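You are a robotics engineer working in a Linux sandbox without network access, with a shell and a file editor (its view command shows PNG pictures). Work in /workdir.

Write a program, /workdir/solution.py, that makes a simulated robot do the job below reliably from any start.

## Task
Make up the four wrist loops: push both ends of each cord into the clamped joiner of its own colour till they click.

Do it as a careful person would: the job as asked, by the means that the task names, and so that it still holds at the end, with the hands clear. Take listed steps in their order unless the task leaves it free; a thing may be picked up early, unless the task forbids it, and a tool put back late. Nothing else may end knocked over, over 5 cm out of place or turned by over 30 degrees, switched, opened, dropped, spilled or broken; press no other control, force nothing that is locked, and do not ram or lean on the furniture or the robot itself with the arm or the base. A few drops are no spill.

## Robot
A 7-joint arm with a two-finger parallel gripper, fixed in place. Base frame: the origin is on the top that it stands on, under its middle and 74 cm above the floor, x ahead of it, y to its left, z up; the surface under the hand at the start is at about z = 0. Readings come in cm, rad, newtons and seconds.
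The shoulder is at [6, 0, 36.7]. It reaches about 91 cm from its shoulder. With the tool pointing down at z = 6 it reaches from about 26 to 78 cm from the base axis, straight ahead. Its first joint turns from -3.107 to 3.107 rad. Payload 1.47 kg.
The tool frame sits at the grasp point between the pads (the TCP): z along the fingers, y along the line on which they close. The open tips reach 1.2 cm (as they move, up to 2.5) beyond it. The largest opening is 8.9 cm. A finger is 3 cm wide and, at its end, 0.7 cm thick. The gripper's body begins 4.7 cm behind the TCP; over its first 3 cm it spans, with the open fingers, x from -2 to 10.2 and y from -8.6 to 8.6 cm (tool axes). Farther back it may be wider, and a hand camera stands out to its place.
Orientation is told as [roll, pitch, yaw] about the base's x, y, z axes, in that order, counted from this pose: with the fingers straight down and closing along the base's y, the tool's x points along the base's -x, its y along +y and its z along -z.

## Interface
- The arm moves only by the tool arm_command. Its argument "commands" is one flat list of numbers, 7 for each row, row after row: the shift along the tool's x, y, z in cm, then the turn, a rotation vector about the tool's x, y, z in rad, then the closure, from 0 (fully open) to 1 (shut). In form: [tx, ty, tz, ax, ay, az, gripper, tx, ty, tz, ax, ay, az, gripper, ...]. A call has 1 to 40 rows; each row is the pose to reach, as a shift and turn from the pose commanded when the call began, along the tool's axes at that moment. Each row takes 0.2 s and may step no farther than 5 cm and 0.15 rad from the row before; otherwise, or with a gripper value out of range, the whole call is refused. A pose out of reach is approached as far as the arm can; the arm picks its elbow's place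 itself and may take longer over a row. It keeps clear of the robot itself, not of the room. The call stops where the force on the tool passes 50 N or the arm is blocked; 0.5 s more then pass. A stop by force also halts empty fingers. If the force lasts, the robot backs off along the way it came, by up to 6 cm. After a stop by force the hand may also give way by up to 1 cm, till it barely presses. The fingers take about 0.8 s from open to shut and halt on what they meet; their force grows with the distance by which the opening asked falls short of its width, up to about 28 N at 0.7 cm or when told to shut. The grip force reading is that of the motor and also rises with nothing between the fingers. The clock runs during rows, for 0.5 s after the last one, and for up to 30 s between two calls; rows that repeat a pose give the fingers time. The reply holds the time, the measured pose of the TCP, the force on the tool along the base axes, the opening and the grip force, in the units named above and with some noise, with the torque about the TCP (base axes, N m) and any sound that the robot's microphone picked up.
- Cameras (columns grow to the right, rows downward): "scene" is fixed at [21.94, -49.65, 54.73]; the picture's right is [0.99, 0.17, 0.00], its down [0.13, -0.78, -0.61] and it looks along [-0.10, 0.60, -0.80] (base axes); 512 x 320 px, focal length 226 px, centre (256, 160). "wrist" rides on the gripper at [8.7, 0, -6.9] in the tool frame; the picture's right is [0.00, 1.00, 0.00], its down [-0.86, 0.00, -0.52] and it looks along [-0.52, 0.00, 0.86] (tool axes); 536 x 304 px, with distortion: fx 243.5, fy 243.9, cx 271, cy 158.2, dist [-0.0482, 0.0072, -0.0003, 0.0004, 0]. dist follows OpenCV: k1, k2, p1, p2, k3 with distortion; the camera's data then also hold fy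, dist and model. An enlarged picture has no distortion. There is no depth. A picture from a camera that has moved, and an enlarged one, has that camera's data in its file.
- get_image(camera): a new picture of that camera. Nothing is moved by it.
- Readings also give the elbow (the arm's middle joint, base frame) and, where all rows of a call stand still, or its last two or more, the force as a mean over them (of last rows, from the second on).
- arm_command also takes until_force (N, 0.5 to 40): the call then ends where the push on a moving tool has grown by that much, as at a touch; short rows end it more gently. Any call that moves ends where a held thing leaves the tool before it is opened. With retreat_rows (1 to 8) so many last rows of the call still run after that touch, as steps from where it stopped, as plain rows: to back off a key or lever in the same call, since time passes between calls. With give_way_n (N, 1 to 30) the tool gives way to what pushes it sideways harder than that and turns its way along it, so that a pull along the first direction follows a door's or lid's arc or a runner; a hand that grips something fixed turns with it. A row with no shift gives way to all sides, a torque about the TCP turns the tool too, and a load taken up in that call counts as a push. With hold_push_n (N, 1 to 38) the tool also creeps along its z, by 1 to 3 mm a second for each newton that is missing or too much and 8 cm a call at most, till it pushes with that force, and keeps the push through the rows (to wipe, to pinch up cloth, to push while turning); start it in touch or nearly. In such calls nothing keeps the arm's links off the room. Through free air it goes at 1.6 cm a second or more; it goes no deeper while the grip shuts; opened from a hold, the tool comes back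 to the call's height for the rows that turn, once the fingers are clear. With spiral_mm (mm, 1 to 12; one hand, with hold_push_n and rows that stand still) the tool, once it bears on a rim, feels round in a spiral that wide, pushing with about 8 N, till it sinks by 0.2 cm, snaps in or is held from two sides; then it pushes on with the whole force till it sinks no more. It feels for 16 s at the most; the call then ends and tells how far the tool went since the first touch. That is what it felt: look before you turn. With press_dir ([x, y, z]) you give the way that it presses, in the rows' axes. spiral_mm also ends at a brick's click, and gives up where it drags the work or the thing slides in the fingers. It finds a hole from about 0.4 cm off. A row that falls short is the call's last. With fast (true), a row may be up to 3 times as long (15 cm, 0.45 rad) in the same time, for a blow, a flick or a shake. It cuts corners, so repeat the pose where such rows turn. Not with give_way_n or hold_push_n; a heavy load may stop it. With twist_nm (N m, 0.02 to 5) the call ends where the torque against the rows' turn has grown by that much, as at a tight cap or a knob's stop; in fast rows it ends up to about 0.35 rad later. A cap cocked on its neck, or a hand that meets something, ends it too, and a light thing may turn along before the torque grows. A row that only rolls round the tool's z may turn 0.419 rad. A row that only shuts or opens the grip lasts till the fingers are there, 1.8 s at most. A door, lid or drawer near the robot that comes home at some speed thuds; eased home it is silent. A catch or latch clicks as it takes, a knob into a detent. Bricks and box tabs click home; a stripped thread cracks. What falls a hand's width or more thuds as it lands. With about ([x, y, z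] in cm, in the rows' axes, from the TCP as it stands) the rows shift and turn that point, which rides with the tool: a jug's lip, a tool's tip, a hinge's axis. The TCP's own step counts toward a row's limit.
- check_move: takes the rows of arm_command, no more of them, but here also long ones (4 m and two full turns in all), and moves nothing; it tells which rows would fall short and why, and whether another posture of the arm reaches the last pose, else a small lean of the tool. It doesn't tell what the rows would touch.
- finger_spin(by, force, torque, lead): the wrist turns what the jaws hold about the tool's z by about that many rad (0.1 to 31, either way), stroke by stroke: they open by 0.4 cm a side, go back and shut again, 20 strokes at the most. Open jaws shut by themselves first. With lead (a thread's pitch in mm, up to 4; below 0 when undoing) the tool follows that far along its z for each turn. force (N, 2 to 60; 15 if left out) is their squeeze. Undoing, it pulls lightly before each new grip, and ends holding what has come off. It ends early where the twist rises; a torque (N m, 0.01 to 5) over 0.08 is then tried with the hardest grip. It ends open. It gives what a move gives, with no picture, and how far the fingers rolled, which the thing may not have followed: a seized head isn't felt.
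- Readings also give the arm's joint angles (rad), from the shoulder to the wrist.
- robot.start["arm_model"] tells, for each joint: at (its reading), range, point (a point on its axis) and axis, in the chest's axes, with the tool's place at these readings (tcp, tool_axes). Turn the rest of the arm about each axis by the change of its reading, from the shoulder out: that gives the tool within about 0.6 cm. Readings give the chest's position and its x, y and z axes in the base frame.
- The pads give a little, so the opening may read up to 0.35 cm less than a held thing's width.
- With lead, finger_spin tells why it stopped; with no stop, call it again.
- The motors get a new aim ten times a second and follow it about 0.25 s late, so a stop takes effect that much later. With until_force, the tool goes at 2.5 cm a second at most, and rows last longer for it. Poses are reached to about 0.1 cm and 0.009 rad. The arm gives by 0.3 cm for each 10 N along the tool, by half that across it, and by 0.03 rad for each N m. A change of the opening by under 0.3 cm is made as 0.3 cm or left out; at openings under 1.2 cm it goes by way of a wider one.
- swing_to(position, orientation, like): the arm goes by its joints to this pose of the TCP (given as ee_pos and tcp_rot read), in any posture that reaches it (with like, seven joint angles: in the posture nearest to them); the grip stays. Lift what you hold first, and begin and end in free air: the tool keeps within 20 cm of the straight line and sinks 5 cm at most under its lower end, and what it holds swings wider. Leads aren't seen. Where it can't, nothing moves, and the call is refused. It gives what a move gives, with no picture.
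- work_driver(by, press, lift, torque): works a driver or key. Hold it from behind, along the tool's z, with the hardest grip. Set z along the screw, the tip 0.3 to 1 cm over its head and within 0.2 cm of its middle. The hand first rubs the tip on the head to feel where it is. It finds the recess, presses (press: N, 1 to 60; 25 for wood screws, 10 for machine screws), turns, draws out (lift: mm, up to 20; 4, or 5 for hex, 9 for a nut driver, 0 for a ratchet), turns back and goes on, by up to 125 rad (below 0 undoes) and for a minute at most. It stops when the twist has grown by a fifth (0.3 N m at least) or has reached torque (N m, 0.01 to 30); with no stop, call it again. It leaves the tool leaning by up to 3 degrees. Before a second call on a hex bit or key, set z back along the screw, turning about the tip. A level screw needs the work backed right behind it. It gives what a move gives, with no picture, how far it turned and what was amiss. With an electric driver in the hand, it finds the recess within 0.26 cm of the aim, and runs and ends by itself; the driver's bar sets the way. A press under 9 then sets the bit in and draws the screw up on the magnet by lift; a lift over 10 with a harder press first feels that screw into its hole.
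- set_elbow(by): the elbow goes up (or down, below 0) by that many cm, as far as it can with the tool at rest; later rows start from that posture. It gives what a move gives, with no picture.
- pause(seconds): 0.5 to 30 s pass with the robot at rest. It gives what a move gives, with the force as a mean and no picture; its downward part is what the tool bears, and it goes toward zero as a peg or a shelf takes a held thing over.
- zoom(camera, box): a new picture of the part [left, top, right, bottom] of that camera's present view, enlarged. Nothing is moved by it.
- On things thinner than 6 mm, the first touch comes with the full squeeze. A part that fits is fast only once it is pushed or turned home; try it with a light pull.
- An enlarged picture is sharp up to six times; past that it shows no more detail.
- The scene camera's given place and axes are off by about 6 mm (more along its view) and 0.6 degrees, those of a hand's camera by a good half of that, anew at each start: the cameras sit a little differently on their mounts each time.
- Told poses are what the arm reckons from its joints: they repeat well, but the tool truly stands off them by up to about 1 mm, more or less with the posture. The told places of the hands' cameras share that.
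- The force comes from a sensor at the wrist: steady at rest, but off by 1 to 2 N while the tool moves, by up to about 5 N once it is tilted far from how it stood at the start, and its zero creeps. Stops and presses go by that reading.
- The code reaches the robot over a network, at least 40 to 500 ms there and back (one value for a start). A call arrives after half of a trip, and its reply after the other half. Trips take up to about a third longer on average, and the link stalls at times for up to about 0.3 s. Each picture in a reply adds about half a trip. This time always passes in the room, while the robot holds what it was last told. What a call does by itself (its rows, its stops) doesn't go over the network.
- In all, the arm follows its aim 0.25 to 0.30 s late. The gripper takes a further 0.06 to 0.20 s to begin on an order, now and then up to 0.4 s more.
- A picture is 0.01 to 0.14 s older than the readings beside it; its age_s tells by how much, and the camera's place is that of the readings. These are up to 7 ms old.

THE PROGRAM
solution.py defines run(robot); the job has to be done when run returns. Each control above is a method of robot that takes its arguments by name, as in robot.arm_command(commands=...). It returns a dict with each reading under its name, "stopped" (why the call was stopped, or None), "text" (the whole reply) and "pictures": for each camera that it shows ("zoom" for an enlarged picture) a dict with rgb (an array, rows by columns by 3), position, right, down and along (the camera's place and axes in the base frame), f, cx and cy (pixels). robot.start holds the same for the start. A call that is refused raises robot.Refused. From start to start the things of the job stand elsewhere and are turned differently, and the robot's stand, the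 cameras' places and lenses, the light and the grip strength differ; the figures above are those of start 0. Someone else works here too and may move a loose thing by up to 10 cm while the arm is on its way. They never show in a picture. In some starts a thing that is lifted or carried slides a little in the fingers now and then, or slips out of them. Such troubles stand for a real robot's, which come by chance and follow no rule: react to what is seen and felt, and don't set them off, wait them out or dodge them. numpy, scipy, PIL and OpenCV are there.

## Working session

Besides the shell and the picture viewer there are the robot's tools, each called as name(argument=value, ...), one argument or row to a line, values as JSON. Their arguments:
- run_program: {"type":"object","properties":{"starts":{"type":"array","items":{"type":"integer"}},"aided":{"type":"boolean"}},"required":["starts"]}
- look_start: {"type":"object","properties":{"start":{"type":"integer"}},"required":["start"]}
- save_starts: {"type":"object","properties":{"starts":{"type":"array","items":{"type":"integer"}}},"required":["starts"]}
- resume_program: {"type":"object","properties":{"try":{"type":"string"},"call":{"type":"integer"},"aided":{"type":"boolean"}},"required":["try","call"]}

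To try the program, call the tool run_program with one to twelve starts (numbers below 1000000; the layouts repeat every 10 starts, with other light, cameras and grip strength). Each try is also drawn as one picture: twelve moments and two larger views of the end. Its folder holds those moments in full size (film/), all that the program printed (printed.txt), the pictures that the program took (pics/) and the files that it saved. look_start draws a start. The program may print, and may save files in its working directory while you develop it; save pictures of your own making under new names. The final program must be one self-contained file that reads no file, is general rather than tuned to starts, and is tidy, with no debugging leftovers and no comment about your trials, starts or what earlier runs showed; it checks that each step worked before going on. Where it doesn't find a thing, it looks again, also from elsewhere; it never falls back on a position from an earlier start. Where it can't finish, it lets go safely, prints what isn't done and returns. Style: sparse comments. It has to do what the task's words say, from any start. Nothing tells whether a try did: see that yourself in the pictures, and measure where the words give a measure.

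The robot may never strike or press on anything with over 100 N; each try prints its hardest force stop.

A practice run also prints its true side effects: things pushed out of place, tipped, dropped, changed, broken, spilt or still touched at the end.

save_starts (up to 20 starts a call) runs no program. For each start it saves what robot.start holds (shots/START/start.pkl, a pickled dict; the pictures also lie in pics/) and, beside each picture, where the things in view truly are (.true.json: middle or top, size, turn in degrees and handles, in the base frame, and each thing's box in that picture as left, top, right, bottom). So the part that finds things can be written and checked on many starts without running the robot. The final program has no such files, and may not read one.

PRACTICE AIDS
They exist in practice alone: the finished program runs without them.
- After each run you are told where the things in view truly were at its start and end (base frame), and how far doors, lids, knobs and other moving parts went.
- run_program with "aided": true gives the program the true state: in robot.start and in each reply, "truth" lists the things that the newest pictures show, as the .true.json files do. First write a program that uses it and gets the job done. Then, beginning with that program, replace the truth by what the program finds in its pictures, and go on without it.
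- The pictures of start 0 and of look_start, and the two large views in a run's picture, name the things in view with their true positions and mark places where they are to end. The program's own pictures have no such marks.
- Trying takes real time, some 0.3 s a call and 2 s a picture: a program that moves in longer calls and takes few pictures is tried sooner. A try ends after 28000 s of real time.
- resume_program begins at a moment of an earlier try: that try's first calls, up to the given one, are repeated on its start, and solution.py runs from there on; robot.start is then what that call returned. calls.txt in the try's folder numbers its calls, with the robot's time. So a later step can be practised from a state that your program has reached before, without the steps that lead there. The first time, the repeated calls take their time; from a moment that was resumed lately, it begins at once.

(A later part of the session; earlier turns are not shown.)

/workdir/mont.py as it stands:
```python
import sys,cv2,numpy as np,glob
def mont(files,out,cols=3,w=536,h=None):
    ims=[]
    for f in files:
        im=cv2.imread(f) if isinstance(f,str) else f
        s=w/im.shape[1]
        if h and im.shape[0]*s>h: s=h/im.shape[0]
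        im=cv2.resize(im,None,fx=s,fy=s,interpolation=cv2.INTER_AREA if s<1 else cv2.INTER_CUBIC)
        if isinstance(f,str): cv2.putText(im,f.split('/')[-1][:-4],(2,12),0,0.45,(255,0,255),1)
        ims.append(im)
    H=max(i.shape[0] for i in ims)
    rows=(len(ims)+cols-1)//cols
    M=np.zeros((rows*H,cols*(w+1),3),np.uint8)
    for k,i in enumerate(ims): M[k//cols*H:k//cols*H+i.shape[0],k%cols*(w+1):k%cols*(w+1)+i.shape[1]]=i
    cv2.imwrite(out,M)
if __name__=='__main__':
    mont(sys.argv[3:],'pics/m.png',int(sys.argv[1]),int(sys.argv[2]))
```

```bash
cd /workdir && cat parts/c_cords.py parts/d_arm.py
```

```text
def disc(radius):
    size = 2 * int(radius) + 1
    return cv2.getStructuringElement(cv2.MORPH_ELLIPSE, (size, size))


def weighted_blur(image, weight, sigma):
    return blur(image * weight[..., None], sigma) / (blur(weight, sigma)[..., None] + 1e-9)


def colour_index(shade, bulk):
    """Which colour a pixel has, from its shade: its channels as shares of the wood's round it."""
    red, green, blue = np.moveaxis(np.log(shade + 1e-3), -1, 0)
    return np.select([green - red < -0.22,
                      green - red > 0.1 + 0.6 * np.maximum(blue - green, 0),
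                      (blue > 0) & (blue - red > 0.6 + 0.9 * bulk)], [0, 2, 3], 1)


def coverage(shade):
    """How much of each pixel a cord takes up: it is darker than a shadow, or of another hue."""
    red, green, blue = np.moveaxis(shade, -1, 0)
    darkest = np.minimum(red, green)
    hue = (np.maximum(blue, red) - darkest) / (darkest + 0.45)
    return np.maximum(np.minimum(ramp(darkest, 0.92, 0.55), ramp(hue, 0.1, 0.5)), ramp(darkest, 0.7, 0.4))


def bare_wood(patch, step):
    green = blur(patch[..., 1], 0.05 / step)
    wood = is_wood(patch) & (green > 0.75 * cv2.morphologyEx(green, cv2.MORPH_CLOSE, disc(0.42 / step)))
    return np.uint8(wood)


class Plug:
    """A cord's end: its middle, and the heading in which its pin points."""

    def __init__(self, x, y, yaw):
        self.middle = np.array([x, y, PLUG_RADIUS])
        self.yaw = yaw

    def local(self, points):
        offset = np.asarray(points)[..., :2] - self.middle[:2]
        return offset @ heading(self.yaw)[:2], offset @ heading(self.yaw + np.pi / 2)[:2]

    def place(self, ahead, aside):
        return self.middle + np.multiply.outer(ahead, heading(self.yaw)) + np.multiply.outer(aside, heading(self.yaw + np.pi / 2))


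def in_line(points, point, reach, width):
    ahead, aside = Plug(*point[:3]).local(points)
    return (abs(ahead) < reach) & (abs(aside) < width)


def silhouette(points, eye, middle, axis, softness):
    """How far (0 to 1) the sight lines from eye through points meet a plug with its cord."""
    rays = points - eye
    rays /= np.linalg.norm(rays, axis=-1, keepdims=True)
    slant = rays @ axis
    offset = eye - middle
    nearest = offset - rays * ((rays @ offset - slant * (axis @ offset)) / (1 - slant ** 2))[..., None]
    ahead = nearest @ axis
    aside = np.linalg.norm(nearest - ahead[..., None] * axis, axis=-1)
    gaps = np.hypot((ahead[..., None] - PROFILE[0]) * (np.sqrt(1 - slant ** 2) / np.maximum(abs(slant), 0.3))[..., None],
                    aside[..., None]) - PROFILE[1]
    return ramp(-gaps.min(-1), -softness, softness)


class Sight:
    """What one picture shows of the table round a point: thin things, cords and plugs by colour."""

    def __init__(self, view, rail, centre, half, step=0.1, height=0.35):
        self.view, self.grid, self.height = view, Grid(centre, half, step), height
        points = self.grid.points(height)
        patch, _ = view.warp(points)
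        self.seen = view.shows(points) & (np.linalg.norm(points - view.position, axis=-1) < SIGHT_RANGE)
        self.seen &= np.linalg.norm(points[..., :2] - centre[:2], axis=-1) < half - step
        wood = cv2.erode(bare_wood(patch, step) * self.seen, disc(0.15 / step))
        self.table = (cv2.morphologyEx(wood, cv2.MORPH_CLOSE, disc(1.5 / step)) > 0) & self.seen & ~rail.covers(points)
        ground = weighted_blur(patch, np.float32(wood), 0.5 / step)
        self.shade = (patch + 4) / (ground + 4)
        self.thing = np.float32(coverage(self.shade) * self.table)
        self.colour = self.colours(0.15)
        self.patch = patch

    def colours(self, reach):
        bulk = cv2.dilate(blur(self.thing, 0.3 / self.grid.step), disc(0.4 / self.grid.step))
        return colour_index(weighted_blur(self.shade, self.thing ** 4, reach / self.grid.step), bulk)

    def at(self, image, points):
        return sample(np.float32(image), self.grid.pixels(points))

    def covers(self, points, margin=0.5):
        inner = cv2.erode(np.uint8(self.seen), disc(margin / self.grid.step), borderValue=0)
        return self.at(inner, points) > 0.5

    def cords(self):
        """Points on the middle lines of cords, as rows of x, y, heading and colour index."""
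        step = self.grid.step
        smooth = blur(self.thing, 0.22 / step)
        xx, yy, xy = (cv2.Sobel(smooth, cv2.CV_32F, *order) / (2 * step) ** 2 for order in ((2, 0), (0, 2), (1, 1)))
        pieces, _ = ndimage.label(smooth > 0.2, np.ones((3, 3)))
        sizeable = (np.bincount(pieces.ravel())[pieces] * step ** 2 > 1.2) & (pieces > 0)
        inner = cv2.erode(np.uint8(self.table), disc(0.6 / step)) > 0
        rows, columns = np.nonzero(sizeable & inner & (xx + yy < -1.5))
        pixels = np.stack([columns, rows], -1)
        across = 0.5 * np.arctan2(-2 * xy, yy - xx)[rows, columns]
        normal = np.stack([np.cos(across), np.sin(across)], -1)
        crest = smooth[rows, columns] >= np.maximum(sample(smooth, pixels + normal), sample(smooth, pixels - normal))
        found = np.column_stack([self.grid.origin + step * pixels, across + np.pi / 2, self.colours(0.5)[rows, columns]])[crest]
        found = found[np.sort(np.unique(np.round(found[:, :2] / 0.3), axis=0, return_index=True)[1])]
        return found[[np.sum(in_line(found, point, 1.0, 0.2)) > 3 for point in found]] if len(found) else found

    def fit_plug(self, guess, own):
        """The plug pose near guess that matches the own-coloured pixels best, and its misfit."""
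        ahead, aside = np.meshgrid(np.arange(-2.3, 2.5, 0.1), np.arange(-1.1, 1.15, 0.1))
        points = guess.place(ahead.ravel(), aside.ravel()) - UP * (PLUG_RADIUS - self.height)
        shown, foreign = self.at(own, points), self.at(self.thing - own, points)
        softness = 0.04 + np.linalg.norm(guess.middle - self.view.position) / self.view.focal[0]

        def misses(pose):
            model = silhouette(points, self.view.position, Plug(*pose).middle, heading(pose[2]), softness)
            return model - np.clip(model, shown, shown + 0.75 * foreign)

        best = least_squares(misses, [*guess.middle[:2], guess.yaw], diff_step=1e-4, x_scale=[1, 1, 0.5], max_nfev=12)
        return Plug(*best.x), np.mean(best.fun ** 2)

    def plugs(self, colour):
        """The plugs of a colour that show whole, the clearest first."""
        own = self.thing * (self.colour == COLOURS.index(colour))
        bulk = blur(own, 0.4 / self.grid.step)
        rows, columns = np.nonzero((bulk > 0.5) & (bulk == cv2.dilate(bulk, disc(0.6 / self.grid.step))))
        yaws, shifts = (a.ravel() for a in np.meshgrid(np.arange(0, 2 * np.pi, 0.13), np.arange(-0.4, 1.0, 0.2)))
        fits = []
        for row, column in sorted(zip(rows, columns), key=lambda spot: -bulk[spot])[:8]:
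            blob = self.grid.place(row, column, PLUG_RADIUS)
            trials = [Plug(*(blob + shift * heading(yaw))[:2], yaw) for yaw, shift in zip(yaws, shifts)]
            score = self.at(own, np.array([trial.place(*PROBES[:2]) for trial in trials])) @ PROBES[2]
            plug, misfit = self.fit_plug(trials[np.argmax(score)], own)
            plug.info = (score.max(), misfit)
            if misfit < 0.06 and self.at(self.table, plug.place(*PROBES[:2])).mean() > 0.92:
                fits.append((misfit, plug))
        found = []
        for _, plug in sorted(fits, key=lambda fit: fit[0]):
            if all(np.linalg.norm(plug.middle - other.middle) > 0.8 for other in found):
                found.append(plug)
        return found[:2]


def unlike_wood(view, points):
    """How much (0 to 1) the hue at a grid of points differs from the table's."""
    warm, cool, _ = log_colours(view.warp(points)[0])
    wood_warm, wood_cool, _ = log_colours(wood_colour(view.rgb))
    return ramp(np.hypot(warm - wood_warm, cool - wood_cool), 0.25, 0.6)


def held_plug(view, middle, axis):
    """The middle and axis of the plug between the fingers, from a guess at them, and the misfit."""
    aside = np.cross(UP, axis)
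    ahead, across = np.meshgrid(np.arange(-2.4, 2.8, 0.04), np.arange(-0.4, 0.41, 0.04))
    points = middle + ahead[..., None] * axis + across[..., None] * aside
    shown = unlike_wood(view, points).ravel()

    def pose(change):
        return middle + change[0] * axis + change[1] * aside, axis * np.cos(change[2]) + UP * np.sin(change[2])

    def misses(change):
        return silhouette(points.reshape(-1, 3), view.position, *pose(change), 0.05) - shown

    start = min(([shift, 0.0, pitch] for shift in np.arange(-0.8, 0.81, 0.2) for pitch in (-0.2, 0.0, 0.2)),
                key=lambda change: np.sum(misses(change) ** 2))
    best = least_squares(lambda change: misses(change - 1), np.add(start, 1), diff_step=1e-2, max_nfev=15)
    return *pose(best.x - 1), np.mean(best.fun ** 2)


def cord_lengths(points, start):
    """The shortest way along a cord's points from the one nearest to start, bridging small gaps."""
    gaps = np.linalg.norm(points[:, None, :2] - points[None, :, :2], axis=-1)
    first = np.linalg.norm(points[:, :2] - start[:2], axis=1)
    return first.min() + dijkstra(np.where(gaps < 1.5, gaps, 0), indices=np.argmin(first))


def fold(position, axes):
    """How far the wrist is from the shoulder, and how far the upright elbow stands behind it."""
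    wrist = position - 24.7 * axes[:, 2]
    out, up = polar(wrist)[0] - 7.6, wrist[2] - SHOULDER_HEIGHT
    span = np.hypot(out, up)
    opening = np.arccos(np.clip((UPPER_ARM ** 2 + span ** 2 - FOREARM ** 2) / (2 * UPPER_ARM * span), -1, 1))
    return span, -UPPER_ARM * np.cos(np.arctan2(up, out) + opening)


class Arm:
    """Moves the tool by poses in the base frame and keeps the newest readings."""

    def __init__(self, robot):
        self.robot = robot
        self.sounds = []
        self.note(robot.start)
        self.position, self.axes = self.true_position, self.true_axes
        self.closure = 0.0
        self.mount = np.zeros(6)
        self.lens = View(robot.start["pictures"]["wrist"])
        self.camera_place = self.axes.T @ (self.lens.position - self.position)
        self.camera_axes = self.axes.T @ self.lens.axes

    def note(self, reply):
        if reply.get("heard"):
            self.sounds.append(str(reply["heard"]))
        if "ee_pos" in reply:
            self.true_position = np.array(reply["ee_pos"], float)
            self.true_axes = Rotation.from_euler("xyz", reply["tcp_rot"]).as_matrix() @ TOOL_DOWN
            self.force = np.array(reply.get("mean force", reply["contact_force"]), float)
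            self.width = reply["gripper_width"]
            self.squeeze = reply["grasp_force"]
            self.elbow = np.array(reply["elbow"], float)
            self.joints = np.array(reply["joint angles"], float)
        return reply

    def heard_click(self):
        return any(word in sound for sound in self.sounds for word in ("snap", "click"))

    @property
    def yaw(self):
        return np.arctan2(self.axes[1, 1], self.axes[0, 1]) - np.pi / 2

    @property
    def lean(self):
        return np.arcsin(np.clip(-self.axes[2, 0], -1, 1))

    @property
    def twist(self):
        """The tool's yaw from the radial direction; the wrist's range is about 0 to 2 pi of it."""
        by_joint = np.pi - self.joints[6]
        return by_joint + wrap(self.yaw - polar(self.position)[1] - by_joint)

    def rows(self, poses):
        return [[*self.axes.T @ (position - self.position),
                 *Rotation.from_matrix(self.axes.T @ axes).as_rotvec(), self.closure] for position, axes in poses]

    def send(self, poses, loaded=False, **options):
        """Runs closely spaced poses; returns why the arm stopped early, if it did."""
        while poses:
            rows = np.array(self.rows(poses[:40]))
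            turned = np.linalg.norm(rows[:, 3:6], axis=1) > 2.8
            count = np.argmax(turned) if turned.any() else len(rows)
            reply = self.note(self.robot.arm_command(commands=rows[:count].ravel().tolist(), **options))
            (self.position, self.axes), poses = poses[count - 1], poses[count:]
            off = np.linalg.norm(self.true_position - self.position)
            if reply["stopped"] or (off > 1.0 and not loaded):
                self.position, self.axes = self.true_position, self.true_axes
                return reply["stopped"] or "fell short"
            if not loaded:
                self.position = self.position + 0.3 * (self.true_position - self.position)
                self.axes = turn(0.3 * Rotation.from_matrix(self.true_axes @ self.axes.T).as_rotvec()) @ self.axes
        return None

    def straight(self, position, axes=None, step=3.0, rest=0, **options):
        spin = np.zeros(3) if axes is None else Rotation.from_matrix(axes @ self.axes.T).as_rotvec()
        shift = position - self.position
        count = int(max(np.linalg.norm(shift) / step, np.linalg.norm(spin) / 0.13)) + 1
        poses = [(self.position + shift * k / count, turn(spin * k / count) @ self.axes) for k in range(1, count + 1)]
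        return self.send(poses + poses[-1:] * rest, **options)

    def settle(self, position, axes):
        """Takes out what is left between the tool and a pose nearby."""
        for _ in range(3):
            miss = position - self.true_position
            tilt = axes @ self.true_axes.T
            if np.linalg.norm(miss) < 0.05 and Rotation.from_matrix(tilt).magnitude() < 0.005:
                break
            self.straight(self.position + miss, tilt @ self.axes, loaded=True)

    def route(self, stations, step=3.5, turn_step=0.13):
        """Poses through (position, yaw, lean) stations, going round the base and within the wrist's range."""
        last = np.array([*polar(self.position), self.position[2], self.twist, self.lean])
        poses = []
        for position, yaw, lean in stations:
            radius, bearing = polar(position)
            twist = last[3] if yaw is None else (yaw - bearing) % (2 * np.pi)
            change = np.array([radius, bearing, position[2], twist, lean]) - last
            change[1] = wrap(change[1])
            length = np.linalg.norm([change[0], change[1] * max(radius, last[0]), change[2]])
            count = int(max(length / step, np.hypot(change[1] + change[3], change[4]) / turn_step)) + 1
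            for k in range(1, count + 1):
                r, b, z, t, tip = last + change * k / count
                place, axes = SHOULDER + r * heading(b) + z * UP, tool_axes(b + t, tip)
                while fold(place, axes)[1] > ELBOW_BACK and place[2] > min(last[2], position[2]) + 0.1:
                    place[2] -= 0.1
                poses.append((place, axes))
            last = last + change
        return poses

    def travel(self, *stations, rest=0, **options):
        """Follows a route in legs short enough for the elbow to be kept up between them."""
        poses = self.route(stations)
        legs = np.array_split(np.arange(len(poses)), (len(poses) + 7) // 8)
        for leg in legs:
            stopped = self.send([poses[k] for k in leg] + poses[-1:] * rest * (leg is legs[-1]), **options)
            if stopped:
                return stopped
            self.raise_elbow()

    def can_travel(self, *stations):
        for scale in (1, 2, 4):
            poses = self.route(stations, 10.0 * scale, 0.6 * scale)
            if len(poses) <= 40:
                break
        try:
            reply = self.note(self.robot.check_move(commands=np.ravel(self.rows(poses)).tolist()))
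        except self.robot.Refused:
            return False
        return "fall short" not in reply["text"]

    def straighten_elbow(self):
        """Swings the elbow back into the arm's upright plane; the tool must point down, in free air."""
        span, back = fold(self.position, self.axes)
        shoulder = np.arcsin(-back / UPPER_ARM) - 0.177
        elbow = np.arccos((UPPER_ARM ** 2 + FOREARM ** 2 - span ** 2) / (2 * UPPER_ARM * FOREARM))
        elbow = 3.54 - elbow
        like = [polar(self.position)[1], shoulder, 0.0, elbow, 0.0, np.pi - shoulder - elbow, np.pi - self.twist]
        angles = Rotation.from_matrix(self.axes @ TOOL_DOWN).as_euler("xyz")
        try:
            self.note(self.robot.swing_to(position=self.position.tolist(), orientation=angles.tolist(), like=like))
        except self.robot.Refused:
            self.note(self.robot.set_elbow(by=30))
        self.position, self.axes = self.true_position, self.true_axes

    def raise_elbow(self):
        """Takes the elbow back up where it has sagged to one side."""
        bearing = polar(self.position - 24.7 * self.axes[:, 2])[1]
        if abs((self.elbow - SHOULDER) @ heading(bearing + np.pi / 2)) > 6:
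            self.note(self.robot.set_elbow(by=15))
            self.position, self.axes = self.true_position, self.true_axes

    def rise(self, height=TRAVEL_HEIGHT, **options):
        if self.position[2] < height - 0.3:
            return self.straight(self.position * [1, 1, 0] + UP * height, step=2.0, **options)

    def touch_down(self, height):
        """Lowers the fingertips lightly on to the table, which they should meet at this height."""
        self.straight(self.position * [1, 1, 0] + UP * (height - 0.3), step=0.12, rest=1, until_force=3)
        return self.true_position[2]

    def open_to(self, width, **options):
        self.closure = float(np.clip(1 - width / FULL_OPENING, 0, 1))
        return self.send([(self.position, self.axes)], **options)

    def camera_station(self, target, yaw, lean, distance):
        """The station that has target in the middle of the hand camera's picture."""
        axes = tool_axes(yaw, lean)
        return target - axes @ (self.camera_place + distance * self.camera_axes[:, 2]), yaw, lean

    def camera_at(self, position, axes):
        """The hand camera as it would stand with the tool at this pose."""
        view = copy.copy(self.lens)
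        view.told_position, view.told_axes = position + axes @ self.camera_place, axes @ self.camera_axes
        view.set_mount(self.mount)
        return view

    def mark_hand(self, view):
        """Marks what the fingers hide in a view from the hand camera."""
        half = self.width / 2
        tiers = ((FINGER_TIP + 0.2, 0.95), (0.8, 1.5), (-1.2, 1.6), (-2.2, 4.2), (-5.0, 5.5))
        side = np.array([[1.75, half + spread, z] for z, spread in tiers] + [[-3.0, half + 5.5, -5.0]])
        outline = np.vstack([side, side[::-1] * [1, -1, 1]])
        view.hidden = np.zeros_like(view.hidden)
        cv2.fillPoly(view.hidden, [np.int32(view.project(self.true_position + outline @ self.true_axes.T))], 1)
        return view

    def hand_mask(self):
        return self.mark_hand(self.camera_at(self.true_position, self.true_axes)).hidden

    def picture(self, camera="wrist"):
        picture = self.note(self.robot.get_image(camera=camera))["pictures"][camera]
        return self.mark_hand(View(picture, self.mount)) if camera == "wrist" else View(picture)

    def close_up(self, points, margin):
        """An enlarged picture from the hand camera that shows these points."""
        pixels = self.camera_at(self.true_position, self.true_axes).project(np.atleast_2d(points))
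        size = np.array(self.lens.rgb.shape[1::-1], float)
        share = np.clip(np.max((np.ptp(pixels, axis=0) + 2 * margin) / size), 1 / 6, 0.98)
        corner = np.clip((pixels.min(0) + pixels.max(0) - share * size) / 2, 0, size * (1 - share))
        reply = self.note(self.robot.zoom(camera="wrist", box=[*corner.tolist(), *(corner + share * size).tolist()]))
        return self.mark_hand(View(reply["pictures"]["zoom"], self.mount))
```

```bash
cd /workdir && cat parts/e_job.py
```

```text
class Trouble(Exception):
    """The job cannot go on."""


def patch_of(centre, radius):
    return np.array([centre + radius * share * heading(angle)
                     for angle in np.arange(8) * np.pi / 4 for share in (0.4, 0.7, 1.0)]) * [1, 1, 0]


class Job:
    def __init__(self, robot):
        self.robot = robot
        self.arm = Arm(robot)
        self.rail = None
        self.seated = {colour: [] for colour in COLOURS}
        self.plugs = {colour: [] for colour in COLOURS}
        self.points = np.zeros((0, 4))
        self.failures = dict.fromkeys(COLOURS, 0)
        self.chance = np.random.default_rng(0)

    def has_room(self, position, axes):
        """Whether the hand keeps off the card behind the rail and whatever stands beyond the work."""
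        hand = position + np.array([[0, 0, 0], [11, 0, -7], [0, 7, -6], [0, -7, -6], [0, 0, -24.7]]) @ axes.T
        along, out = self.rail.local(hand)
        by_card = (abs(along) < 32) & (hand[:, 2] < 23)
        return np.all(out > np.where(by_card, -7, -13)) and polar(hand[1])[0] < 82

    def suits(self, station):
        """Whether a station seems within the arm's range."""
        position, yaw, lean = station
        axes = tool_axes(yaw, lean)
        span, back = fold(position, axes)
        twist = (yaw - polar(position)[1]) % (2 * np.pi)
        return (0.25 < twist < 2 * np.pi - 0.25 and span < 64.3 and back < ELBOW_BACK + 1
                and polar(position)[0] > 18 and stand_distance(position) > 6 and self.has_room(position, axes))

    def rest_station(self):
        """In free air before the rail, with the upper arm upright."""
        return SHOULDER + heading(polar(self.rail.place(0, 20))[1]) * 42 + UP * 20, self.rail.yaw, 0.0

    def way_to(self, *stations):
        """Stations that lead to these ones with room all the way, or None."""
        for way in (stations, (self.rest_station(), *stations)):
            if all(self.has_room(*pose) for pose in self.arm.route(way)[2:]) and self.arm.can_travel(*way):
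                return way

    def go(self, station, *further):
        """Goes to a station, provided that the further ones can be reached from it."""
        arm = self.arm
        arm.rise()
        if abs(arm.joints[2]) > 1.2 and not arm.travel(self.rest_station()):
            arm.straighten_elbow()
        way = self.way_to(station, *further)
        return way is not None and not arm.travel(*way[:len(way) - len(further)], rest=1)

    def locate_rail(self):
        arm = self.arm
        found = [find_rail(View(picture)) for picture in self.robot.start["pictures"].values()]
        self.rail, fit = max(found, key=lambda result: result[1])
        radius, bearing = polar(arm.position)
        height = UP * max(arm.position[2], 26)
        radius = np.clip(radius, 38, 55)
        for swing in (-0.5, 0.0, -1.0, -1.5, 0.4):
            if fit > 0.35:
                break
            arm.travel((SHOULDER + heading(swing) * radius + height, None, 0.0), rest=1)
            self.rail, fit = max((find_rail(arm.picture(camera)) for camera in ("scene", "wrist")), key=lambda r: r[1])
        if fit <= 0.35:
            raise Trouble("the joiners were not found")
        front = SHOULDER + heading(polar(self.rail.place(0, 16))[1]) * radius + height
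        arm.travel((front, None, 0.0), (front, self.rail.yaw, 0.0))
        arm.straighten_elbow()
        arm.travel(arm.camera_station(self.rail.middle - 2 * self.rail.inward, self.rail.yaw, 0.0, 32), rest=1)
        closer, closer_fit = find_rail(arm.picture())
        if closer_fit > 0.3:
            self.rail = closer

    def measure_rail(self):
        """Sights the holes from several sides, to place them and the hand camera exactly."""
        arm, sightings = self.arm, []
        views = [(0, 0.6, 0.35, 20), (-1, -0.6, 0.35, 19), (-1, 0.0, 0.1, 18), (1, 0.0, 0.6, 16), (1, 0.6, 0.2, 19),
                 (1, -0.6, 0.35, 19), (0, 0.0, 0.4, 17), (0, -0.5, 0.2, 18), (-1, 0.3, 0.5, 18), (1, 0.0, 0.1, 18)]
        for count, (slot, swing, lean, distance) in enumerate(views, 1):
            rail = self.rail
            target = rail.middle + rail.along * slot * JOINER_PITCH
            if not self.go(arm.camera_station(target, rail.yaw + swing, lean, distance)):
                continue
            colours = COLOURS[slot + 1:slot + 3]
            view = arm.close_up([rail.hole(colour, side) for colour in colours for side in (-1, 1)], 25)
            sightings += [(view, colour, side, pixel) for colour in colours
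                          for side, pixel in find_holes(view, rail, colour, 1.2).items()]
            if count >= 6 and len(sightings) >= 16:
                rail, mount, error = adjust(sightings, rail)
                if error < 0.05:
                    self.rail, arm.mount = rail, mount
                    return
        raise Trouble("the joiners' holes could not be measured")

    def lookouts(self, spots):
        """Stations for seeing these spots close and from above, the best first."""
        arm, rated = self.arm, []
        target = spots.mean(0)
        outward = heading(polar(target)[1])
        hidden = arm.hand_mask()
        for swing, lean, distance, shift in itertools.product(
                (0, 0.5, -0.5, 1, -1, 1.6, -1.6, 2.2, -2.2), (-0.45, -0.22, 0), (18, 22, 26, 31), (0, 5, 10, 15, -6, -12)):
            station = arm.camera_station(target + outward * shift, self.rail.yaw + swing, lean, distance)
            if station[0][2] < TRAVEL_HEIGHT or polar(station[0])[0] < 23 or not self.suits(station):
                continue
            camera = arm.camera_at(station[0], tool_axes(*station[1:]))
            camera.hidden = hidden
            rays = spots - camera.position
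            coarseness = np.mean(rays @ camera.axes[:, 2] * np.linalg.norm(rays, axis=1)) / camera.position[2]
            rated.append((10 * (1 - camera.shows(spots).mean()) + coarseness / 10 + 0.3 * abs(swing), station))
        return [station for _, station in sorted(rated, key=lambda pair: pair[0])]

    def look_at(self, spots):
        if any(self.go(station) for station in self.lookouts(spots)[:8]):
            centre = spots.mean(0)
            self.remember(Sight(self.arm.close_up(spots, 25), self.rail, centre, 28))

    def remember(self, sight):
        self.points = np.vstack([self.points[~sight.covers(self.points, 1.0)], sight.cords()])
        for colour in COLOURS:
            loose = 2 - len(self.seated[colour])
            found = sight.plugs(colour) if loose else []
            kept = [plug for plug in self.plugs[colour] if not sight.covers(plug.middle[None], 3.2)[0]
                    and all(np.linalg.norm(plug.middle - other.middle) > 1.5 for other in found)]
            self.plugs[colour] = (found + kept)[:loose]

    def cord(self, colour):
        return self.points[self.points[:, 3] == COLOURS.index(colour)]

    def forget(self, colour):
        self.points = self.points[self.points[:, 3] != COLOURS.index(colour)]
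        self.plugs[colour] = []

    def knows(self, colour):
        return len(self.plugs[colour]) + len(self.seated[colour]) == 2

    def survey(self, colours, near):
        """Looks the table over, outward from a point, till the ends of these cords are found."""
        targets = [self.rail.place(along, out) for along, out in
                   ((-33, 18), (-22, 8), (-14, 18), (0, 12), (16, 18), (26, 4), (36, 14))]
        for target in sorted(targets, key=lambda point: np.linalg.norm(point - near)):
            if all(self.knows(colour) for colour in colours):
                break
            self.look_at(patch_of(target + self.chance.uniform(-2, 2, 3), 13))

    def find_again(self, colour, near):
        """Looks for a cord that has moved, first where it should lie."""
        self.forget(colour)
        self.look_at(patch_of(near, 13))
        for _ in range(2):
            cord = self.cord(colour)
            if self.knows(colour) or not len(cord):
                break
            away = np.linalg.norm(cord[:, :2] - near[:2], axis=1)
            near = np.append(cord[np.argmax(away), :2], 0)
            self.look_at(patch_of(near, 10))
        self.survey([colour], near)

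    def crowding(self, colour):
        """Low for a cord that lies near the rail's middle and whose loop would cover no other."""
        own = self.cord(colour)
        if not len(own):
            return 1e3
        loose = [index for index, other in enumerate(COLOURS) if other != colour and len(self.seated[other]) < 2]
        along, out = self.rail.local(self.points[np.isin(self.points[:, 3], loose)])
        covered = (abs(along - self.rail.local(self.rail.joiner(colour))[0]) < 4) & (out < 17)
        return abs(np.median(self.rail.local(own)[0])) + min(0.3 * covered.sum(), 15)

    def free_width(self, points, middle, yaw, behind=1.6):
        """How far either side of a grip at middle stays clear of these cord points."""
        ahead, aside = Plug(*middle[:2], yaw).local(points)
        near = (abs(ahead) < behind + 0.3) & (abs(aside) > 0.62)
        return np.min(abs(aside[near]), initial=9.0)

    def grip_station(self, plug, height):
        return plug.place(-GRIP_BACK, 0.0) * [1, 1, 0] + UP * height, plug.yaw, 0.0

    def can_grip(self, plug):
        station = self.grip_station(plug, FINGER_TIP)
        corners = plug.place(np.array([-2.7, -2.7, 0.5, 0.5]), np.array([-1.8, 1.8, -1.8, 1.8]))
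        return (self.suits(station) and self.rail.distance(corners).min() > 0.3
                and self.free_width(self.points, station[0], plug.yaw) > 1.5)

    def natural_side(self, colour, plug):
        """The hole that leaves the loop untwisted: the end with the cord on its right goes in on the left."""
        if self.seated[colour]:
            return -self.seated[colour][0]
        return 1 if np.sum(np.clip(plug.local(self.cord(colour))[1], -3, 3)) > 0 else -1

    def grip_plug(self, colour, plug):
        """Takes a plug by its barrel; returns where its middle sits in the tool's axes, or None."""
        arm = self.arm
        sight = Sight(arm.close_up(patch_of(plug.middle, 3.5), 10), self.rail, plug.middle, 7, 0.05)
        found = [other for other in sight.plugs(colour) if np.linalg.norm(other.middle - plug.middle) < 2]
        if not found:
            return None
        plug = min(found, key=lambda other: np.linalg.norm(other.middle - plug.middle))
        position, yaw, _ = self.grip_station(plug, FINGER_TIP + 1.2)
        free = self.free_width(sight.cords(), position, yaw)
        if free < 1.4 or not self.suits((position, yaw, 0.0)):
            return None
        arm.open_to(np.clip(2 * (free - 1.15), 1.6, 2.4))
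        axes = tool_axes(yaw)
        if arm.straight(position + UP * 2, axes) or arm.straight(position, axes, step=1.0, until_force=5):
            return None
        arm.settle(position, axes)
        table = min(arm.touch_down(FINGER_TIP) - FINGER_TIP, 0.15)
        position[2] = table + FINGER_TIP + 0.18
        arm.straight(position, axes, rest=1)
        arm.open_to(0)
        if not 0.85 < arm.width < 1.15:
            arm.open_to(2.2)
            return None
        return arm.true_axes.T @ (plug.middle + UP * table - arm.true_position) * [1, 0, 1]

    def set_down(self, opening=2.2):
        """Lays what the fingers hold on the table under them and lifts the hand away."""
        arm = self.arm
        arm.straight(arm.position * [1, 1, 0] + UP * (FINGER_TIP + 0.35), step=1.0, until_force=4)
        arm.open_to(opening)
        arm.rise()

    def carry(self, colour, side, middle):
        """Brings the held plug round the front of the other loops, to stand before its hole."""
        arm, rail = self.arm, self.rail
        slot = rail.local(rail.hole(colour, side))[0]
        along, out = rail.local(arm.position)
        way = [(rail.place(slot, 9, TRAVEL_HEIGHT), rail.yaw, 0.0)]
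        made = [rail.local(rail.joiner(other))[0] for other in COLOURS if self.seated[other]]
        if not self.seated[colour] and any((loop - slot) * (loop - along) < 0 for loop in made):
            way.insert(0, (rail.place(slot, 20, TRAVEL_HEIGHT), rail.yaw, 0.0))
        if not self.seated[colour] and out < 8 and abs(along) > 15:
            way.insert(0, (rail.place(along, 14, TRAVEL_HEIGHT), None, 0.0))
        way.append((rail.place(slot, 8, rail.middle[2] + middle[2]), rail.yaw, 0.0))
        way = [station for station in way[:-1] if polar(station[0])[0] > 23] + way[-1:]
        return not (arm.rise(until_force=8) or arm.travel(*way, rest=1, until_force=8)) and arm.width > 0.85

    def check_grip(self, middle):
        """Where the held plug's tip is in the tool's axes; None if the plug has shifted."""
        arm = self.arm
        expected, ahead = arm.true_position + arm.true_axes @ middle, -arm.true_axes[:, 0]
        view = arm.close_up([expected - 2.6 * ahead, expected + 3 * ahead], 4)
        seen, axis, misfit = held_plug(view, expected, ahead)
        tip = seen + PLUG_TIP * axis
        self.info = (arm.true_axes.T @ (seen - expected), axis[2] - ahead[2], misfit)
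        if misfit > 0.1 or abs(axis[2] - ahead[2]) > 0.12 or abs((seen - expected) @ ahead) > 0.25:
            return None
        return np.array([middle[0] - PLUG_TIP, (tip - arm.true_position) @ arm.true_axes[:, 1], middle[2]])

    def line_up(self, hole, tip):
        """Sets the tip just before the hole as the camera sees it; returns the hole's place."""
        arm, rail = self.arm, self.rail
        axes = tool_axes(rail.yaw)
        if arm.straight(hole - 1.5 * rail.inward - axes @ tip, axes, step=1.0, rest=1, until_force=5):
            return None
        score, points = rim_scores(arm.close_up(hole, 10), rail, hole, 0.3, 0.3)
        self.info = (score.max(), rail.along @ (point_at(points, peak(score)) - hole), point_at(points, peak(score))[2] - hole[2])
        if score.max() > 0.4:
            hole = hole + rail.along * (rail.along @ (point_at(points, peak(score)) - hole))
        position = hole - 0.25 * rail.inward - axes @ tip
        arm.straight(position, axes, step=0.5, rest=1)
        arm.settle(position, axes)
        return hole

    def press(self, hole, tip, from_behind=False):
        """Pushes in small steps with the tool kept level; returns whether it clicked, and the tip's depth."""
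        arm, inward = self.arm, self.rail.inward
        axes = tool_axes(self.rail.yaw)
        arm.straight(arm.position, rest=2, loaded=True)
        idle, aside = arm.force, np.zeros(3)
        arm.sounds.clear()
        for _ in range(30):
            level = turn(0.7 * Rotation.from_matrix(axes @ arm.true_axes.T).as_rotvec())
            shift = aside + inward * (0.18 - aside @ inward)
            stopped = arm.straight(arm.position + shift, level @ arm.axes, rest=2, loaded=True)
            load, offset = arm.force - idle, arm.true_position + arm.true_axes @ tip - hole
            push, depth = -load @ inward, offset @ inward
            # A plug held by its barrel guides the hand; one pushed from behind must be kept on its axis.
            aside = -0.7 * offset if from_behind else 0.013 * load
            hardest = 38 if from_behind else 11 if depth < ENTERED else 25
            if arm.heard_click() or stopped or depth > PIN_LENGTH + 0.25 or push > hardest:
                break
        arm.straight(arm.true_position, arm.true_axes, rest=1, loaded=True)
        return arm.heard_click(), depth

    def rear_push(self, hole, tip):
        """Takes a half-seated plug by its tapered tail, where the pads cannot slip, and pushes it home."""
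        arm, axes = self.arm, tool_axes(self.rail.yaw)
        for back in (4.15, 4.55, 4.95):
            arm.open_to(1.6)
            arm.settle(hole - axes @ [-back, *tip[1:]], axes)
            arm.open_to(0)
            if arm.width < 0.9:
                break
        if arm.width < 0.2:
            return False
        reach = FINGER_HALF_WIDTH + PLUG_TIP + np.interp(arm.width, [0.62, 1.0], [1.75, 1.15])
        width = arm.width
        clicked, depth = self.press(hole, np.array([-reach, *tip[1:]]), from_behind=True)
        return clicked or (depth > PIN_LENGTH - 0.1 and arm.width < width + 0.05)

    def push_home(self, hole, tip):
        clicked, depth = self.press(hole, tip)
        return clicked or (depth > ENTERED and self.arm.width > 0.85 and self.rear_push(hole, tip))

    def fit_end(self, colour, plug):
        """One try at taking a plug from under the hand into its hole."""
        arm = self.arm
        side = self.natural_side(colour, plug)
        middle = self.grip_plug(colour, plug)
        if middle is None:
            return False
        tip = self.check_grip(middle) if self.carry(colour, side, middle) else None
        hole = None if tip is None else self.line_up(self.rail.hole(colour, side), tip)
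        if hole is not None and self.push_home(hole, tip):
            self.seated[colour].append(side)
            arm.open_to(1.6)
            arm.rise()
            return True
        out = self.rail.local(arm.position)[1]
        if out < 8 and arm.straight(arm.position - self.rail.inward * (9 - out), step=0.5, until_force=12):
            arm.open_to(1.6)
            arm.rise()
        else:
            self.set_down()
        return False

    def pinch_spots(self, colour):
        """Places where the cord lies clear enough to be pinched, the best for dragging first."""
        cord = self.cord(colour)
        if len(cord) < 5:
            return []
        if self.seated[colour]:
            merit = cord_lengths(cord, self.rail.hole(colour, self.seated[colour][0]))
            merit = np.where(np.isfinite(merit), merit, 15.0)
        elif self.plugs[colour]:
            merit = np.min([np.linalg.norm(cord[:, :2] - plug.middle[:2], axis=1) for plug in self.plugs[colour]], 0)
        else:
            merit = np.minimum(stand_distance(cord), 20)
        spots = []
        for point, worth in zip(cord, merit):
            if (in_line(cord, point, 1.7, 0.6).sum() < 9 or self.rail.distance(point) < 3
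                    or any(np.linalg.norm(point[:2] - plug.middle[:2]) < 3.8 for plug in self.plugs[colour])):
                continue
            free = self.free_width(self.points, point, point[2])
            spots.append((worth + 4 * min(free, 2.2) + self.chance.uniform(0, 1 + self.failures[colour]), point, worth))
        return [spot[1:] for spot in sorted(spots, key=lambda spot: -spot[0])]

    def drag_goal(self, colour, point, length):
        """Where to take a pinched point so that the loose ends trail on to free table before the rail."""
        rail = self.rail
        slot = rail.local(rail.joiner(colour))[0]
        along, out = rail.local(point)
        if not self.seated[colour]:
            return rail.place(np.clip(slot + 13 * np.sign(slot - along), -12, 12), 21)
        goals = [rail.place(slot + radius * np.sin(angle), radius * np.cos(angle))
                 for radius in np.arange(10, min(length - 1, 23), 2) for angle in np.arange(-1.2, 1.21, 0.2)]
        goals = [goal for goal in goals if 30 < polar(goal)[0] < 62] or [rail.place(slot, 10)]
        others = cKDTree(np.vstack([self.points[self.points[:, 3] != COLOURS.index(colour), :2], rail.holes()[:, :2]]))
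        return max(goals, key=lambda goal: min(others.query(goal[:2])[0], 8) + 0.3 * min(np.linalg.norm(goal[:2] - point[:2]), 12)
                   + self.chance.uniform(0, 2))

    def drag(self, colour):
        """Pinches the cord and draws it to where its ends can be gripped; returns where it was left."""
        arm = self.arm
        options = [(point, length, (np.append(point[:2], HOVER_HEIGHT), point[2] + flip, lean))
                   for lean in (0.0, 0.3, -0.3) for point, length in self.pinch_spots(colour)[::2] for flip in (0, np.pi)]
        options = [option for option in options if self.suits(option[2])]
        for point, length, (hover, yaw, lean) in options[:30]:
            if self.go((hover, yaw, lean), (np.append(point[:2], FINGER_TIP), yaw, lean)):
                break
        else:
            return None
        if not self.pinch(colour, hover * [1, 1, 0], yaw, lean):
            return hover * [1, 1, 0]
        goal = self.drag_goal(colour, point, length)
        arm.rise(7, until_force=8) or arm.travel((goal + UP * 7, None, 0.0), until_force=8)
        self.set_down(1.6)
        return (0.75 * arm.position + 0.25 * hover) * [1, 1, 0]

    def pinch(self, colour, spot, yaw, lean):
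        arm = self.arm
        cord = Sight(arm.close_up(patch_of(spot, 3.5), 10), self.rail, spot, 7, 0.05, 0.17).cords()
        cord = cord[cord[:, 3] == COLOURS.index(colour)]
        away = np.linalg.norm(cord[:, :2] - spot[:2], axis=1)
        if np.min(away, initial=9) > 1.5:
            return False
        near = cord[np.linalg.norm(cord[:, :2] - cord[np.argmin(away), :2], axis=1) < 1.3]
        yaw += np.angle(np.mean(np.exp(2j * (near[:, 2] - yaw)))) / 2
        axes = tool_axes(yaw, lean)
        lowest = axes @ [-1.1 * np.sign(axes[2, 0]) * bool(lean), 0, FINGER_TIP]
        position = np.append(near[:, :2].mean(0), 0) - lowest
        arm.open_to(1.8)
        if arm.straight(position + UP * 3, axes) or arm.straight(position + UP, axes, step=1.0, until_force=5):
            return False
        touch = arm.touch_down(position[2])
        arm.straight(position * [1, 1, 0] + UP * (touch + 0.04), axes, rest=1)
        arm.open_to(0)
        if not 0.2 < arm.width < 0.8:
            arm.open_to(1.8)
            return False
        return True

    def work_on(self, colour):
        """One step towards a loop: fits an end if one can be gripped, or else drags the cord clear."""
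        joiner = self.rail.joiner(colour) * [1, 1, 0]
        plugs = [plug for plug in self.plugs[colour] if self.can_grip(plug)]
        plugs.sort(key=lambda plug: self.natural_side(colour, plug) * plug.local(joiner)[1])
        for plug in plugs:
            if self.go(self.grip_station(plug, HOVER_HEIGHT), self.grip_station(plug, FINGER_TIP)):
                others = [other.middle for other in self.plugs[colour] if other is not plug]
                if not self.fit_end(colour, plug):
                    self.failures[colour] += 1
                    others = [self.arm.position]
                if len(self.seated[colour]) < 2:
                    front = joiner - self.rail.inward * 14
                    away = (others or [plug.middle])[0] * [1, 1, 0] - front
                    self.find_again(colour, front + away * min(1, 17 / np.linalg.norm(away)))
                else:
                    self.forget(colour)
                    self.look_at(patch_of(joiner - self.rail.inward * 10, 11))
                return
        self.failures[colour] += 1
        left = self.drag(colour)
        self.find_again(colour, joiner if left is None else left)

    def empty_holes(self, colours):
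        """Looks down on these joiners; returns the holes, as (colour, side), that show no plug."""
        arm, rail = self.arm, self.rail
        ends = [(colour, side) for colour in colours for side in (-1, 1)]
        holes = np.array([rail.hole(*end) for end in ends])
        barrels = holes[:, None] - np.arange(1.0, 1.7, 0.1)[:, None] * rail.inward
        for swing, lean, behind in ((0.0, -0.25, 3.5), (1.4, 0.0, -2.0), (0.0, -0.3, 0.0)):
            if self.go(arm.camera_station(holes.mean(0) + behind * rail.inward, rail.yaw + swing, lean, 20)):
                view = arm.close_up(barrels.reshape(-1, 3), 25)
                filled = unlike_wood(view, barrels).mean(1)
                self.info = filled
                return [end for end, share in zip(ends, filled) if share < 0.4]
        return []

    def recount(self):
        """Strikes off the ends that have come out again; returns whether there were any."""
        empty = self.empty_holes(COLOURS[:2]) + self.empty_holes(COLOURS[2:])
        lost = [(colour, side) for colour, side in empty if side in self.seated[colour]]
        for colour, side in lost:
            self.seated[colour].remove(side)
            self.failures[colour] += 1
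            self.find_again(colour, self.rail.joiner(colour) * [1, 1, 0] - self.rail.inward * 10)
        return bool(lost)

    def make_loops(self):
        self.arm.open_to(1.6)
        self.survey(COLOURS, self.rail.place(-40, 10))
        while True:
            open_loops = [c for c in COLOURS if len(self.seated[c]) < 2 and self.failures[c] < MOST_SETBACKS]
            if open_loops:
                self.work_on(min(open_loops, key=lambda c: (self.failures[c] // 3, not self.seated[c], self.crowding(c))))
            elif not self.recount():
                return

    def withdraw(self):
        if self.arm.closure == 1:
            self.set_down()
        self.arm.rise()
        if self.rail is not None:
            self.go(self.rest_station())


def run(robot):
    job = Job(robot)
    try:
        job.locate_rail()
        job.measure_rail()
        job.make_loops()
    except (Trouble, robot.Refused) as trouble:
        print("Stopped:", trouble)
    job.withdraw()
    for colour in COLOURS:
        if len(job.seated[colour]) < 2:
            print(f"Not done: the {colour} loop has {len(job.seated[colour])} of its 2 ends in.")
```

```bash
cd /workdir && cat parts/z_debug.py build.sh dev.py sv.py raw.py; ls; ls runs | tail -40
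```

```text
import pickle as _pk, time as _tm, sys as _sys
_run = run
DBG = []
class _Proxy:
    def __init__(s, r):
        s._r = r; s.start = r.start; s.Refused = r.Refused; s.f = open('trace.txt', 'w'); s.n = 0
    def __getattr__(s, name):
        def call(**kw):
            who = []
            fr = _sys._getframe(1)
            while fr and len(who) < 6:
                if fr.f_code.co_name not in ('send', 'note', '<genexpr>'): who.append(fr.f_code.co_name)
                fr = fr.f_back
            try:
                o = getattr(s._r, name)(**kw)
            except s._r.Refused as e:
                print('REFUSED', name, who[:3], e, file=s.f, flush=True); raise
            s.n += 1
            w = '<'.join(who[:3])
            if 'ee_pos' in o:
                s.t = o['t']
                print(s.n, o['t'], w, o['ee_pos'], o['tcp_rot'], 'F', o.get('mean force', o['contact_force']), 'w', o['gripper_width'], o['grasp_force'], 'q', np.round(o['joint angles'], 2).tolist(), 'e', np.round(o['elbow']).tolist(), o.get('heard', ''), (o['stopped'] or '')[:90], file=s.f, flush=True)
                if o['stopped'] and 'as was asked' not in o['stopped']: print('STOP', s.n, w, o['stopped'][:90])
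            else:
                print(s.n, name, w, o['text'][:200].replace('\n', ' '), o.get('heard', ''), file=s.f, flush=True)
            if o.get('pictures'):
                DBG.append((s.n, who[:3], dict(list(o['pictures'].values())[0]), o.get('truth')))
            return o
        return call
_P = [None]; MAXFAIL = 7
def _fmt(x):
    if isinstance(x, Plug): return 'Plug(%.2f %.2f %.0f)' % (*x.middle[:2], np.degrees(x.yaw) % 360)
    if isinstance(x, (list, tuple)): return '(' + ' '.join(_fmt(y) for y in x) + ')'
    if isinstance(x, float): return '%.3f' % x
    return str(x)
def _spy(cls, name):
    f = getattr(cls, name)
    def g(self, *a, **k):
        self.info = ''; n = _P[0].n
        r = f(self, *a, **k)
        print(f'[{n}-{_P[0].n}]', name, _fmt(a), '->', _fmt(r), _fmt(self.info), flush=True); self.info = ''
        return r
    setattr(cls, name, g)
for _n in 'grip_plug carry check_grip line_up press pinch drag drag_goal find_again survey rear_push empty_holes'.split():
    if hasattr(Job, _n): _spy(Job, _n)
SIGHTS = []
_sinit = Sight.__init__
def _sight(self, view, rail, *a):
    _sinit(self, view, rail, *a); SIGHTS.append((_P[0].n, a, view.hidden.astype(bool)))
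Sight.__init__ = _sight
_jinit = Job.__init__
def _job(self, robot):
    _jinit(self, robot); _P.append(self)
Job.__init__ = _job
_work = Job.work_on
def _work_on(self, colour):
    print('==', colour, 'seated', self.seated[colour], 'plugs', _fmt(self.plugs[colour]), 'pts', len(self.cord(colour)), 't', _P[0].t)
    if sum(self.failures.values()) >= MAXFAIL: raise Trouble('dev limit')
    _work(self, colour)
Job.work_on = _work_on
def run(robot):
    np.set_printoptions(precision=2, suppress=True, linewidth=170)
    _P[0] = _Proxy(robot); t0 = _tm.time()
    try:
        _run(_P[0])
        print('END t', _P[0].t, 'calls', _P[0].n, 'pics', len(DBG), 'real', round(_tm.time() - t0), 'failures', _P[1].failures)
    finally:
        j = _P[1]
        for d in DBG: d[2]['rgb'] = cv2.imencode('.png', np.asarray(d[2]['rgb']))[1]
        _pk.dump({'pics': DBG, 'sights': [(n, a, np.packbits(h), h.shape) for n, a, h in SIGHTS], 'mount': j.arm.mount, 'rail': j.rail and [*j.rail.middle[:2], j.rail.yaw, j.rail.middle[2]]}, open('dbg.pkl', 'wb'))
cd /workdir; cat parts/[a-e]_*.py $1 parts/z_debug.py > solution.py; python3 -c "import ast;ast.parse(open('solution.py').read())"
import pickle,sys,glob,time,cv2,numpy as np
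from mont import mont
np.set_printoptions(precision=2,suppress=True,linewidth=170)
def code(*parts):
    G={}
    src=''.join(open(f).read() for f in sorted(glob.glob('parts/[a-e]_*.py')))
    open('/tmp/all.py','w').write(src)
    exec(compile(src,'/tmp/all.py','exec'),G); return G
BGR=[(0,0,255),(0,0,0),(0,200,0),(255,80,0)]
def draw(S,cords,plugs,truth=None):
    im=np.ascontiguousarray(np.uint8(np.clip(S.patch*np.where(S.table,1,np.where(S.seen,.55,.2))[...,None],0,255))[...,::-1])
    P=lambda p:tuple(int(round(x)) for x in S.grid.pixels(p))
    for c in cords: cv2.circle(im,P(c[:2]),1,[(160,160,255),(255,255,255),(120,255,120),(255,255,0)][int(c[3])],-1)
    for k,p in plugs:
        cv2.arrowedLine(im,P(p.place(-1.75,0.)),P(p.place(1.75,0.)),(255,0,255),1,tipLength=.25); cv2.circle(im,P(p.middle),22,BGR[k],1)
    r,c=np.nonzero(S.seen)
    if len(r): im=im[r.min():r.max()+1,c.min():c.max()+1]
    return np.ascontiguousarray(im[::-1])
def load(run,G):
    D=pickle.load(open(f'runs/{run}/dbg.pkl','rb'))
    D['rail']=G['Rail'](*D['rail']); V={}
    for n,who,p,T in D['pics']:
        p['rgb']=cv2.imdecode(p['rgb'],1); V[n]=G['View'](p,D['mount']); V[n].who=who; V[n].truth=T
    D['views']=V
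    for n,a,h,shape in D['sights']:
        V[n].hidden=np.unpackbits(h)[:shape[0]*shape[1]].reshape(shape); V[n].args=a
    return D
def scat(x,y,cols,title='',S=560,lim=None):
    im=np.full((S,S,3),255,np.uint8); x0,x1,y0,y1=lim or (*np.percentile(x,[.1,99.9]),*np.percentile(y,[.1,99.9]))
    X=lambda v:int((v-x0)/(x1-x0)*(S-1)); Y=lambda v:int((y1-v)/(y1-y0)*(S-1))
    for lo,hi,f,ax in ((x0,x1,X,0),(y0,y1,Y,1)):
        st=10**np.floor(np.log10((hi-lo)/2)); st*=[1,2,5][int(np.searchsorted([10,20],(hi-lo)/st))] if (hi-lo)/st>=5 else .5
        for t in np.arange(np.ceil(lo/st)*st,hi,st):
            p=f(t); cv2.line(im,*(((p,0),(p,S)) if ax==0 else ((0,p),(S,p))),(220,220,220)); cv2.putText(im,'%.3g'%round(t,6),(p,S-4) if ax==0 else (2,p),0,.4,(90,90,90))
    for a,b,c in zip(x,y,cols): cv2.circle(im,(X(a),Y(b)),1,c,-1)
    cv2.putText(im,title,(50,14),0,.5,(0,0,0)); return im
# usage: sv.py COLS run:n run:n ...
from dev import *
G=code(); globals().update(G)
ims=[]; DD={}
for a in sys.argv[2:]:
    r,n=a.split(':'); n=int(n); r=glob.glob('runs/*'+r)[-1][5:] if not r.startswith('0') else r
    if r not in DD: DD={r:load(r,G)}
    D=DD[r]; n=max(k for k,*_ in D['sights'] if k<=n)
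    v=D['views'][n]; S=Sight(v,D['rail'],*v.args); C=S.cords(); PL=[(k,p) for k,c in enumerate(COLOURS) for p in S.plugs(c)]
    print(r,n,v.who[1],[(COLOURS[k],*np.round(p.middle[:2],2).tolist(),round(np.degrees(p.yaw)),np.round(p.info,3).tolist()) for k,p in PL])
    im=draw(S,C,PL); cv2.putText(im,r[-2:]+':'+str(n),(2,14),0,.5,(255,255,255),1); ims.append(im)
c=int(sys.argv[1]); mont(ims,'pics/m.png',c,1800//c,1800//c)
# usage: raw.py COLS run:n ...
from dev import *
G=code(); globals().update(G)
ims=[]; DD={}
for a in sys.argv[2:]:
    r,n=a.split(':'); n=int(n); r=sorted(glob.glob('runs/*'+r))[-1][5:] if not r.startswith('0') else r
    if r not in DD: DD={r:load(r,G)}
    D=DD[r]; n=max(k for k in D['views'] if k<=n); v=D['views'][n]
    im=np.ascontiguousarray(np.uint8(v.rgb)[...,::-1]); cv2.putText(im,r[-2:]+':'+str(n)+' '+v.who[1],(2,14),0,.5,(255,255,255),1); ims.append(im)
c=int(sys.argv[1]); mont(ims,'pics/m.png',c,1800//c,1800//c*304//536)
build.sh
dev.py
elb.py
exp_head.py
lab.py
lab2.py
lib.py
mkres.py
mont.py
ortho_dev.py
parts
pics
push.py
raw.py
replay.py
runs
shots
sights.py
solution.py
start0
sv.py
t_cal.py
t_col.py
t_map.py
t_prof.py
t_rail.py
t_show.py
t_sight.py
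tm.py
002_start7
003_start0
004_start0
005_start0
006_start0
007_start0
008_start0
009_start0
010_start0
012_start28
012_start4
013_start14
013_start27
013_start28
014_start14
014_start16
014_start21
014_start27
014_start28
014_start5
015_start3
016_start10
016_start13
017_start13
018_start30
018_start31
018_start32
018_start34
018_start35
018_start36
018_start37
018_start38
018_start39
019_start30
019_start34
019_start37
019_start39
```

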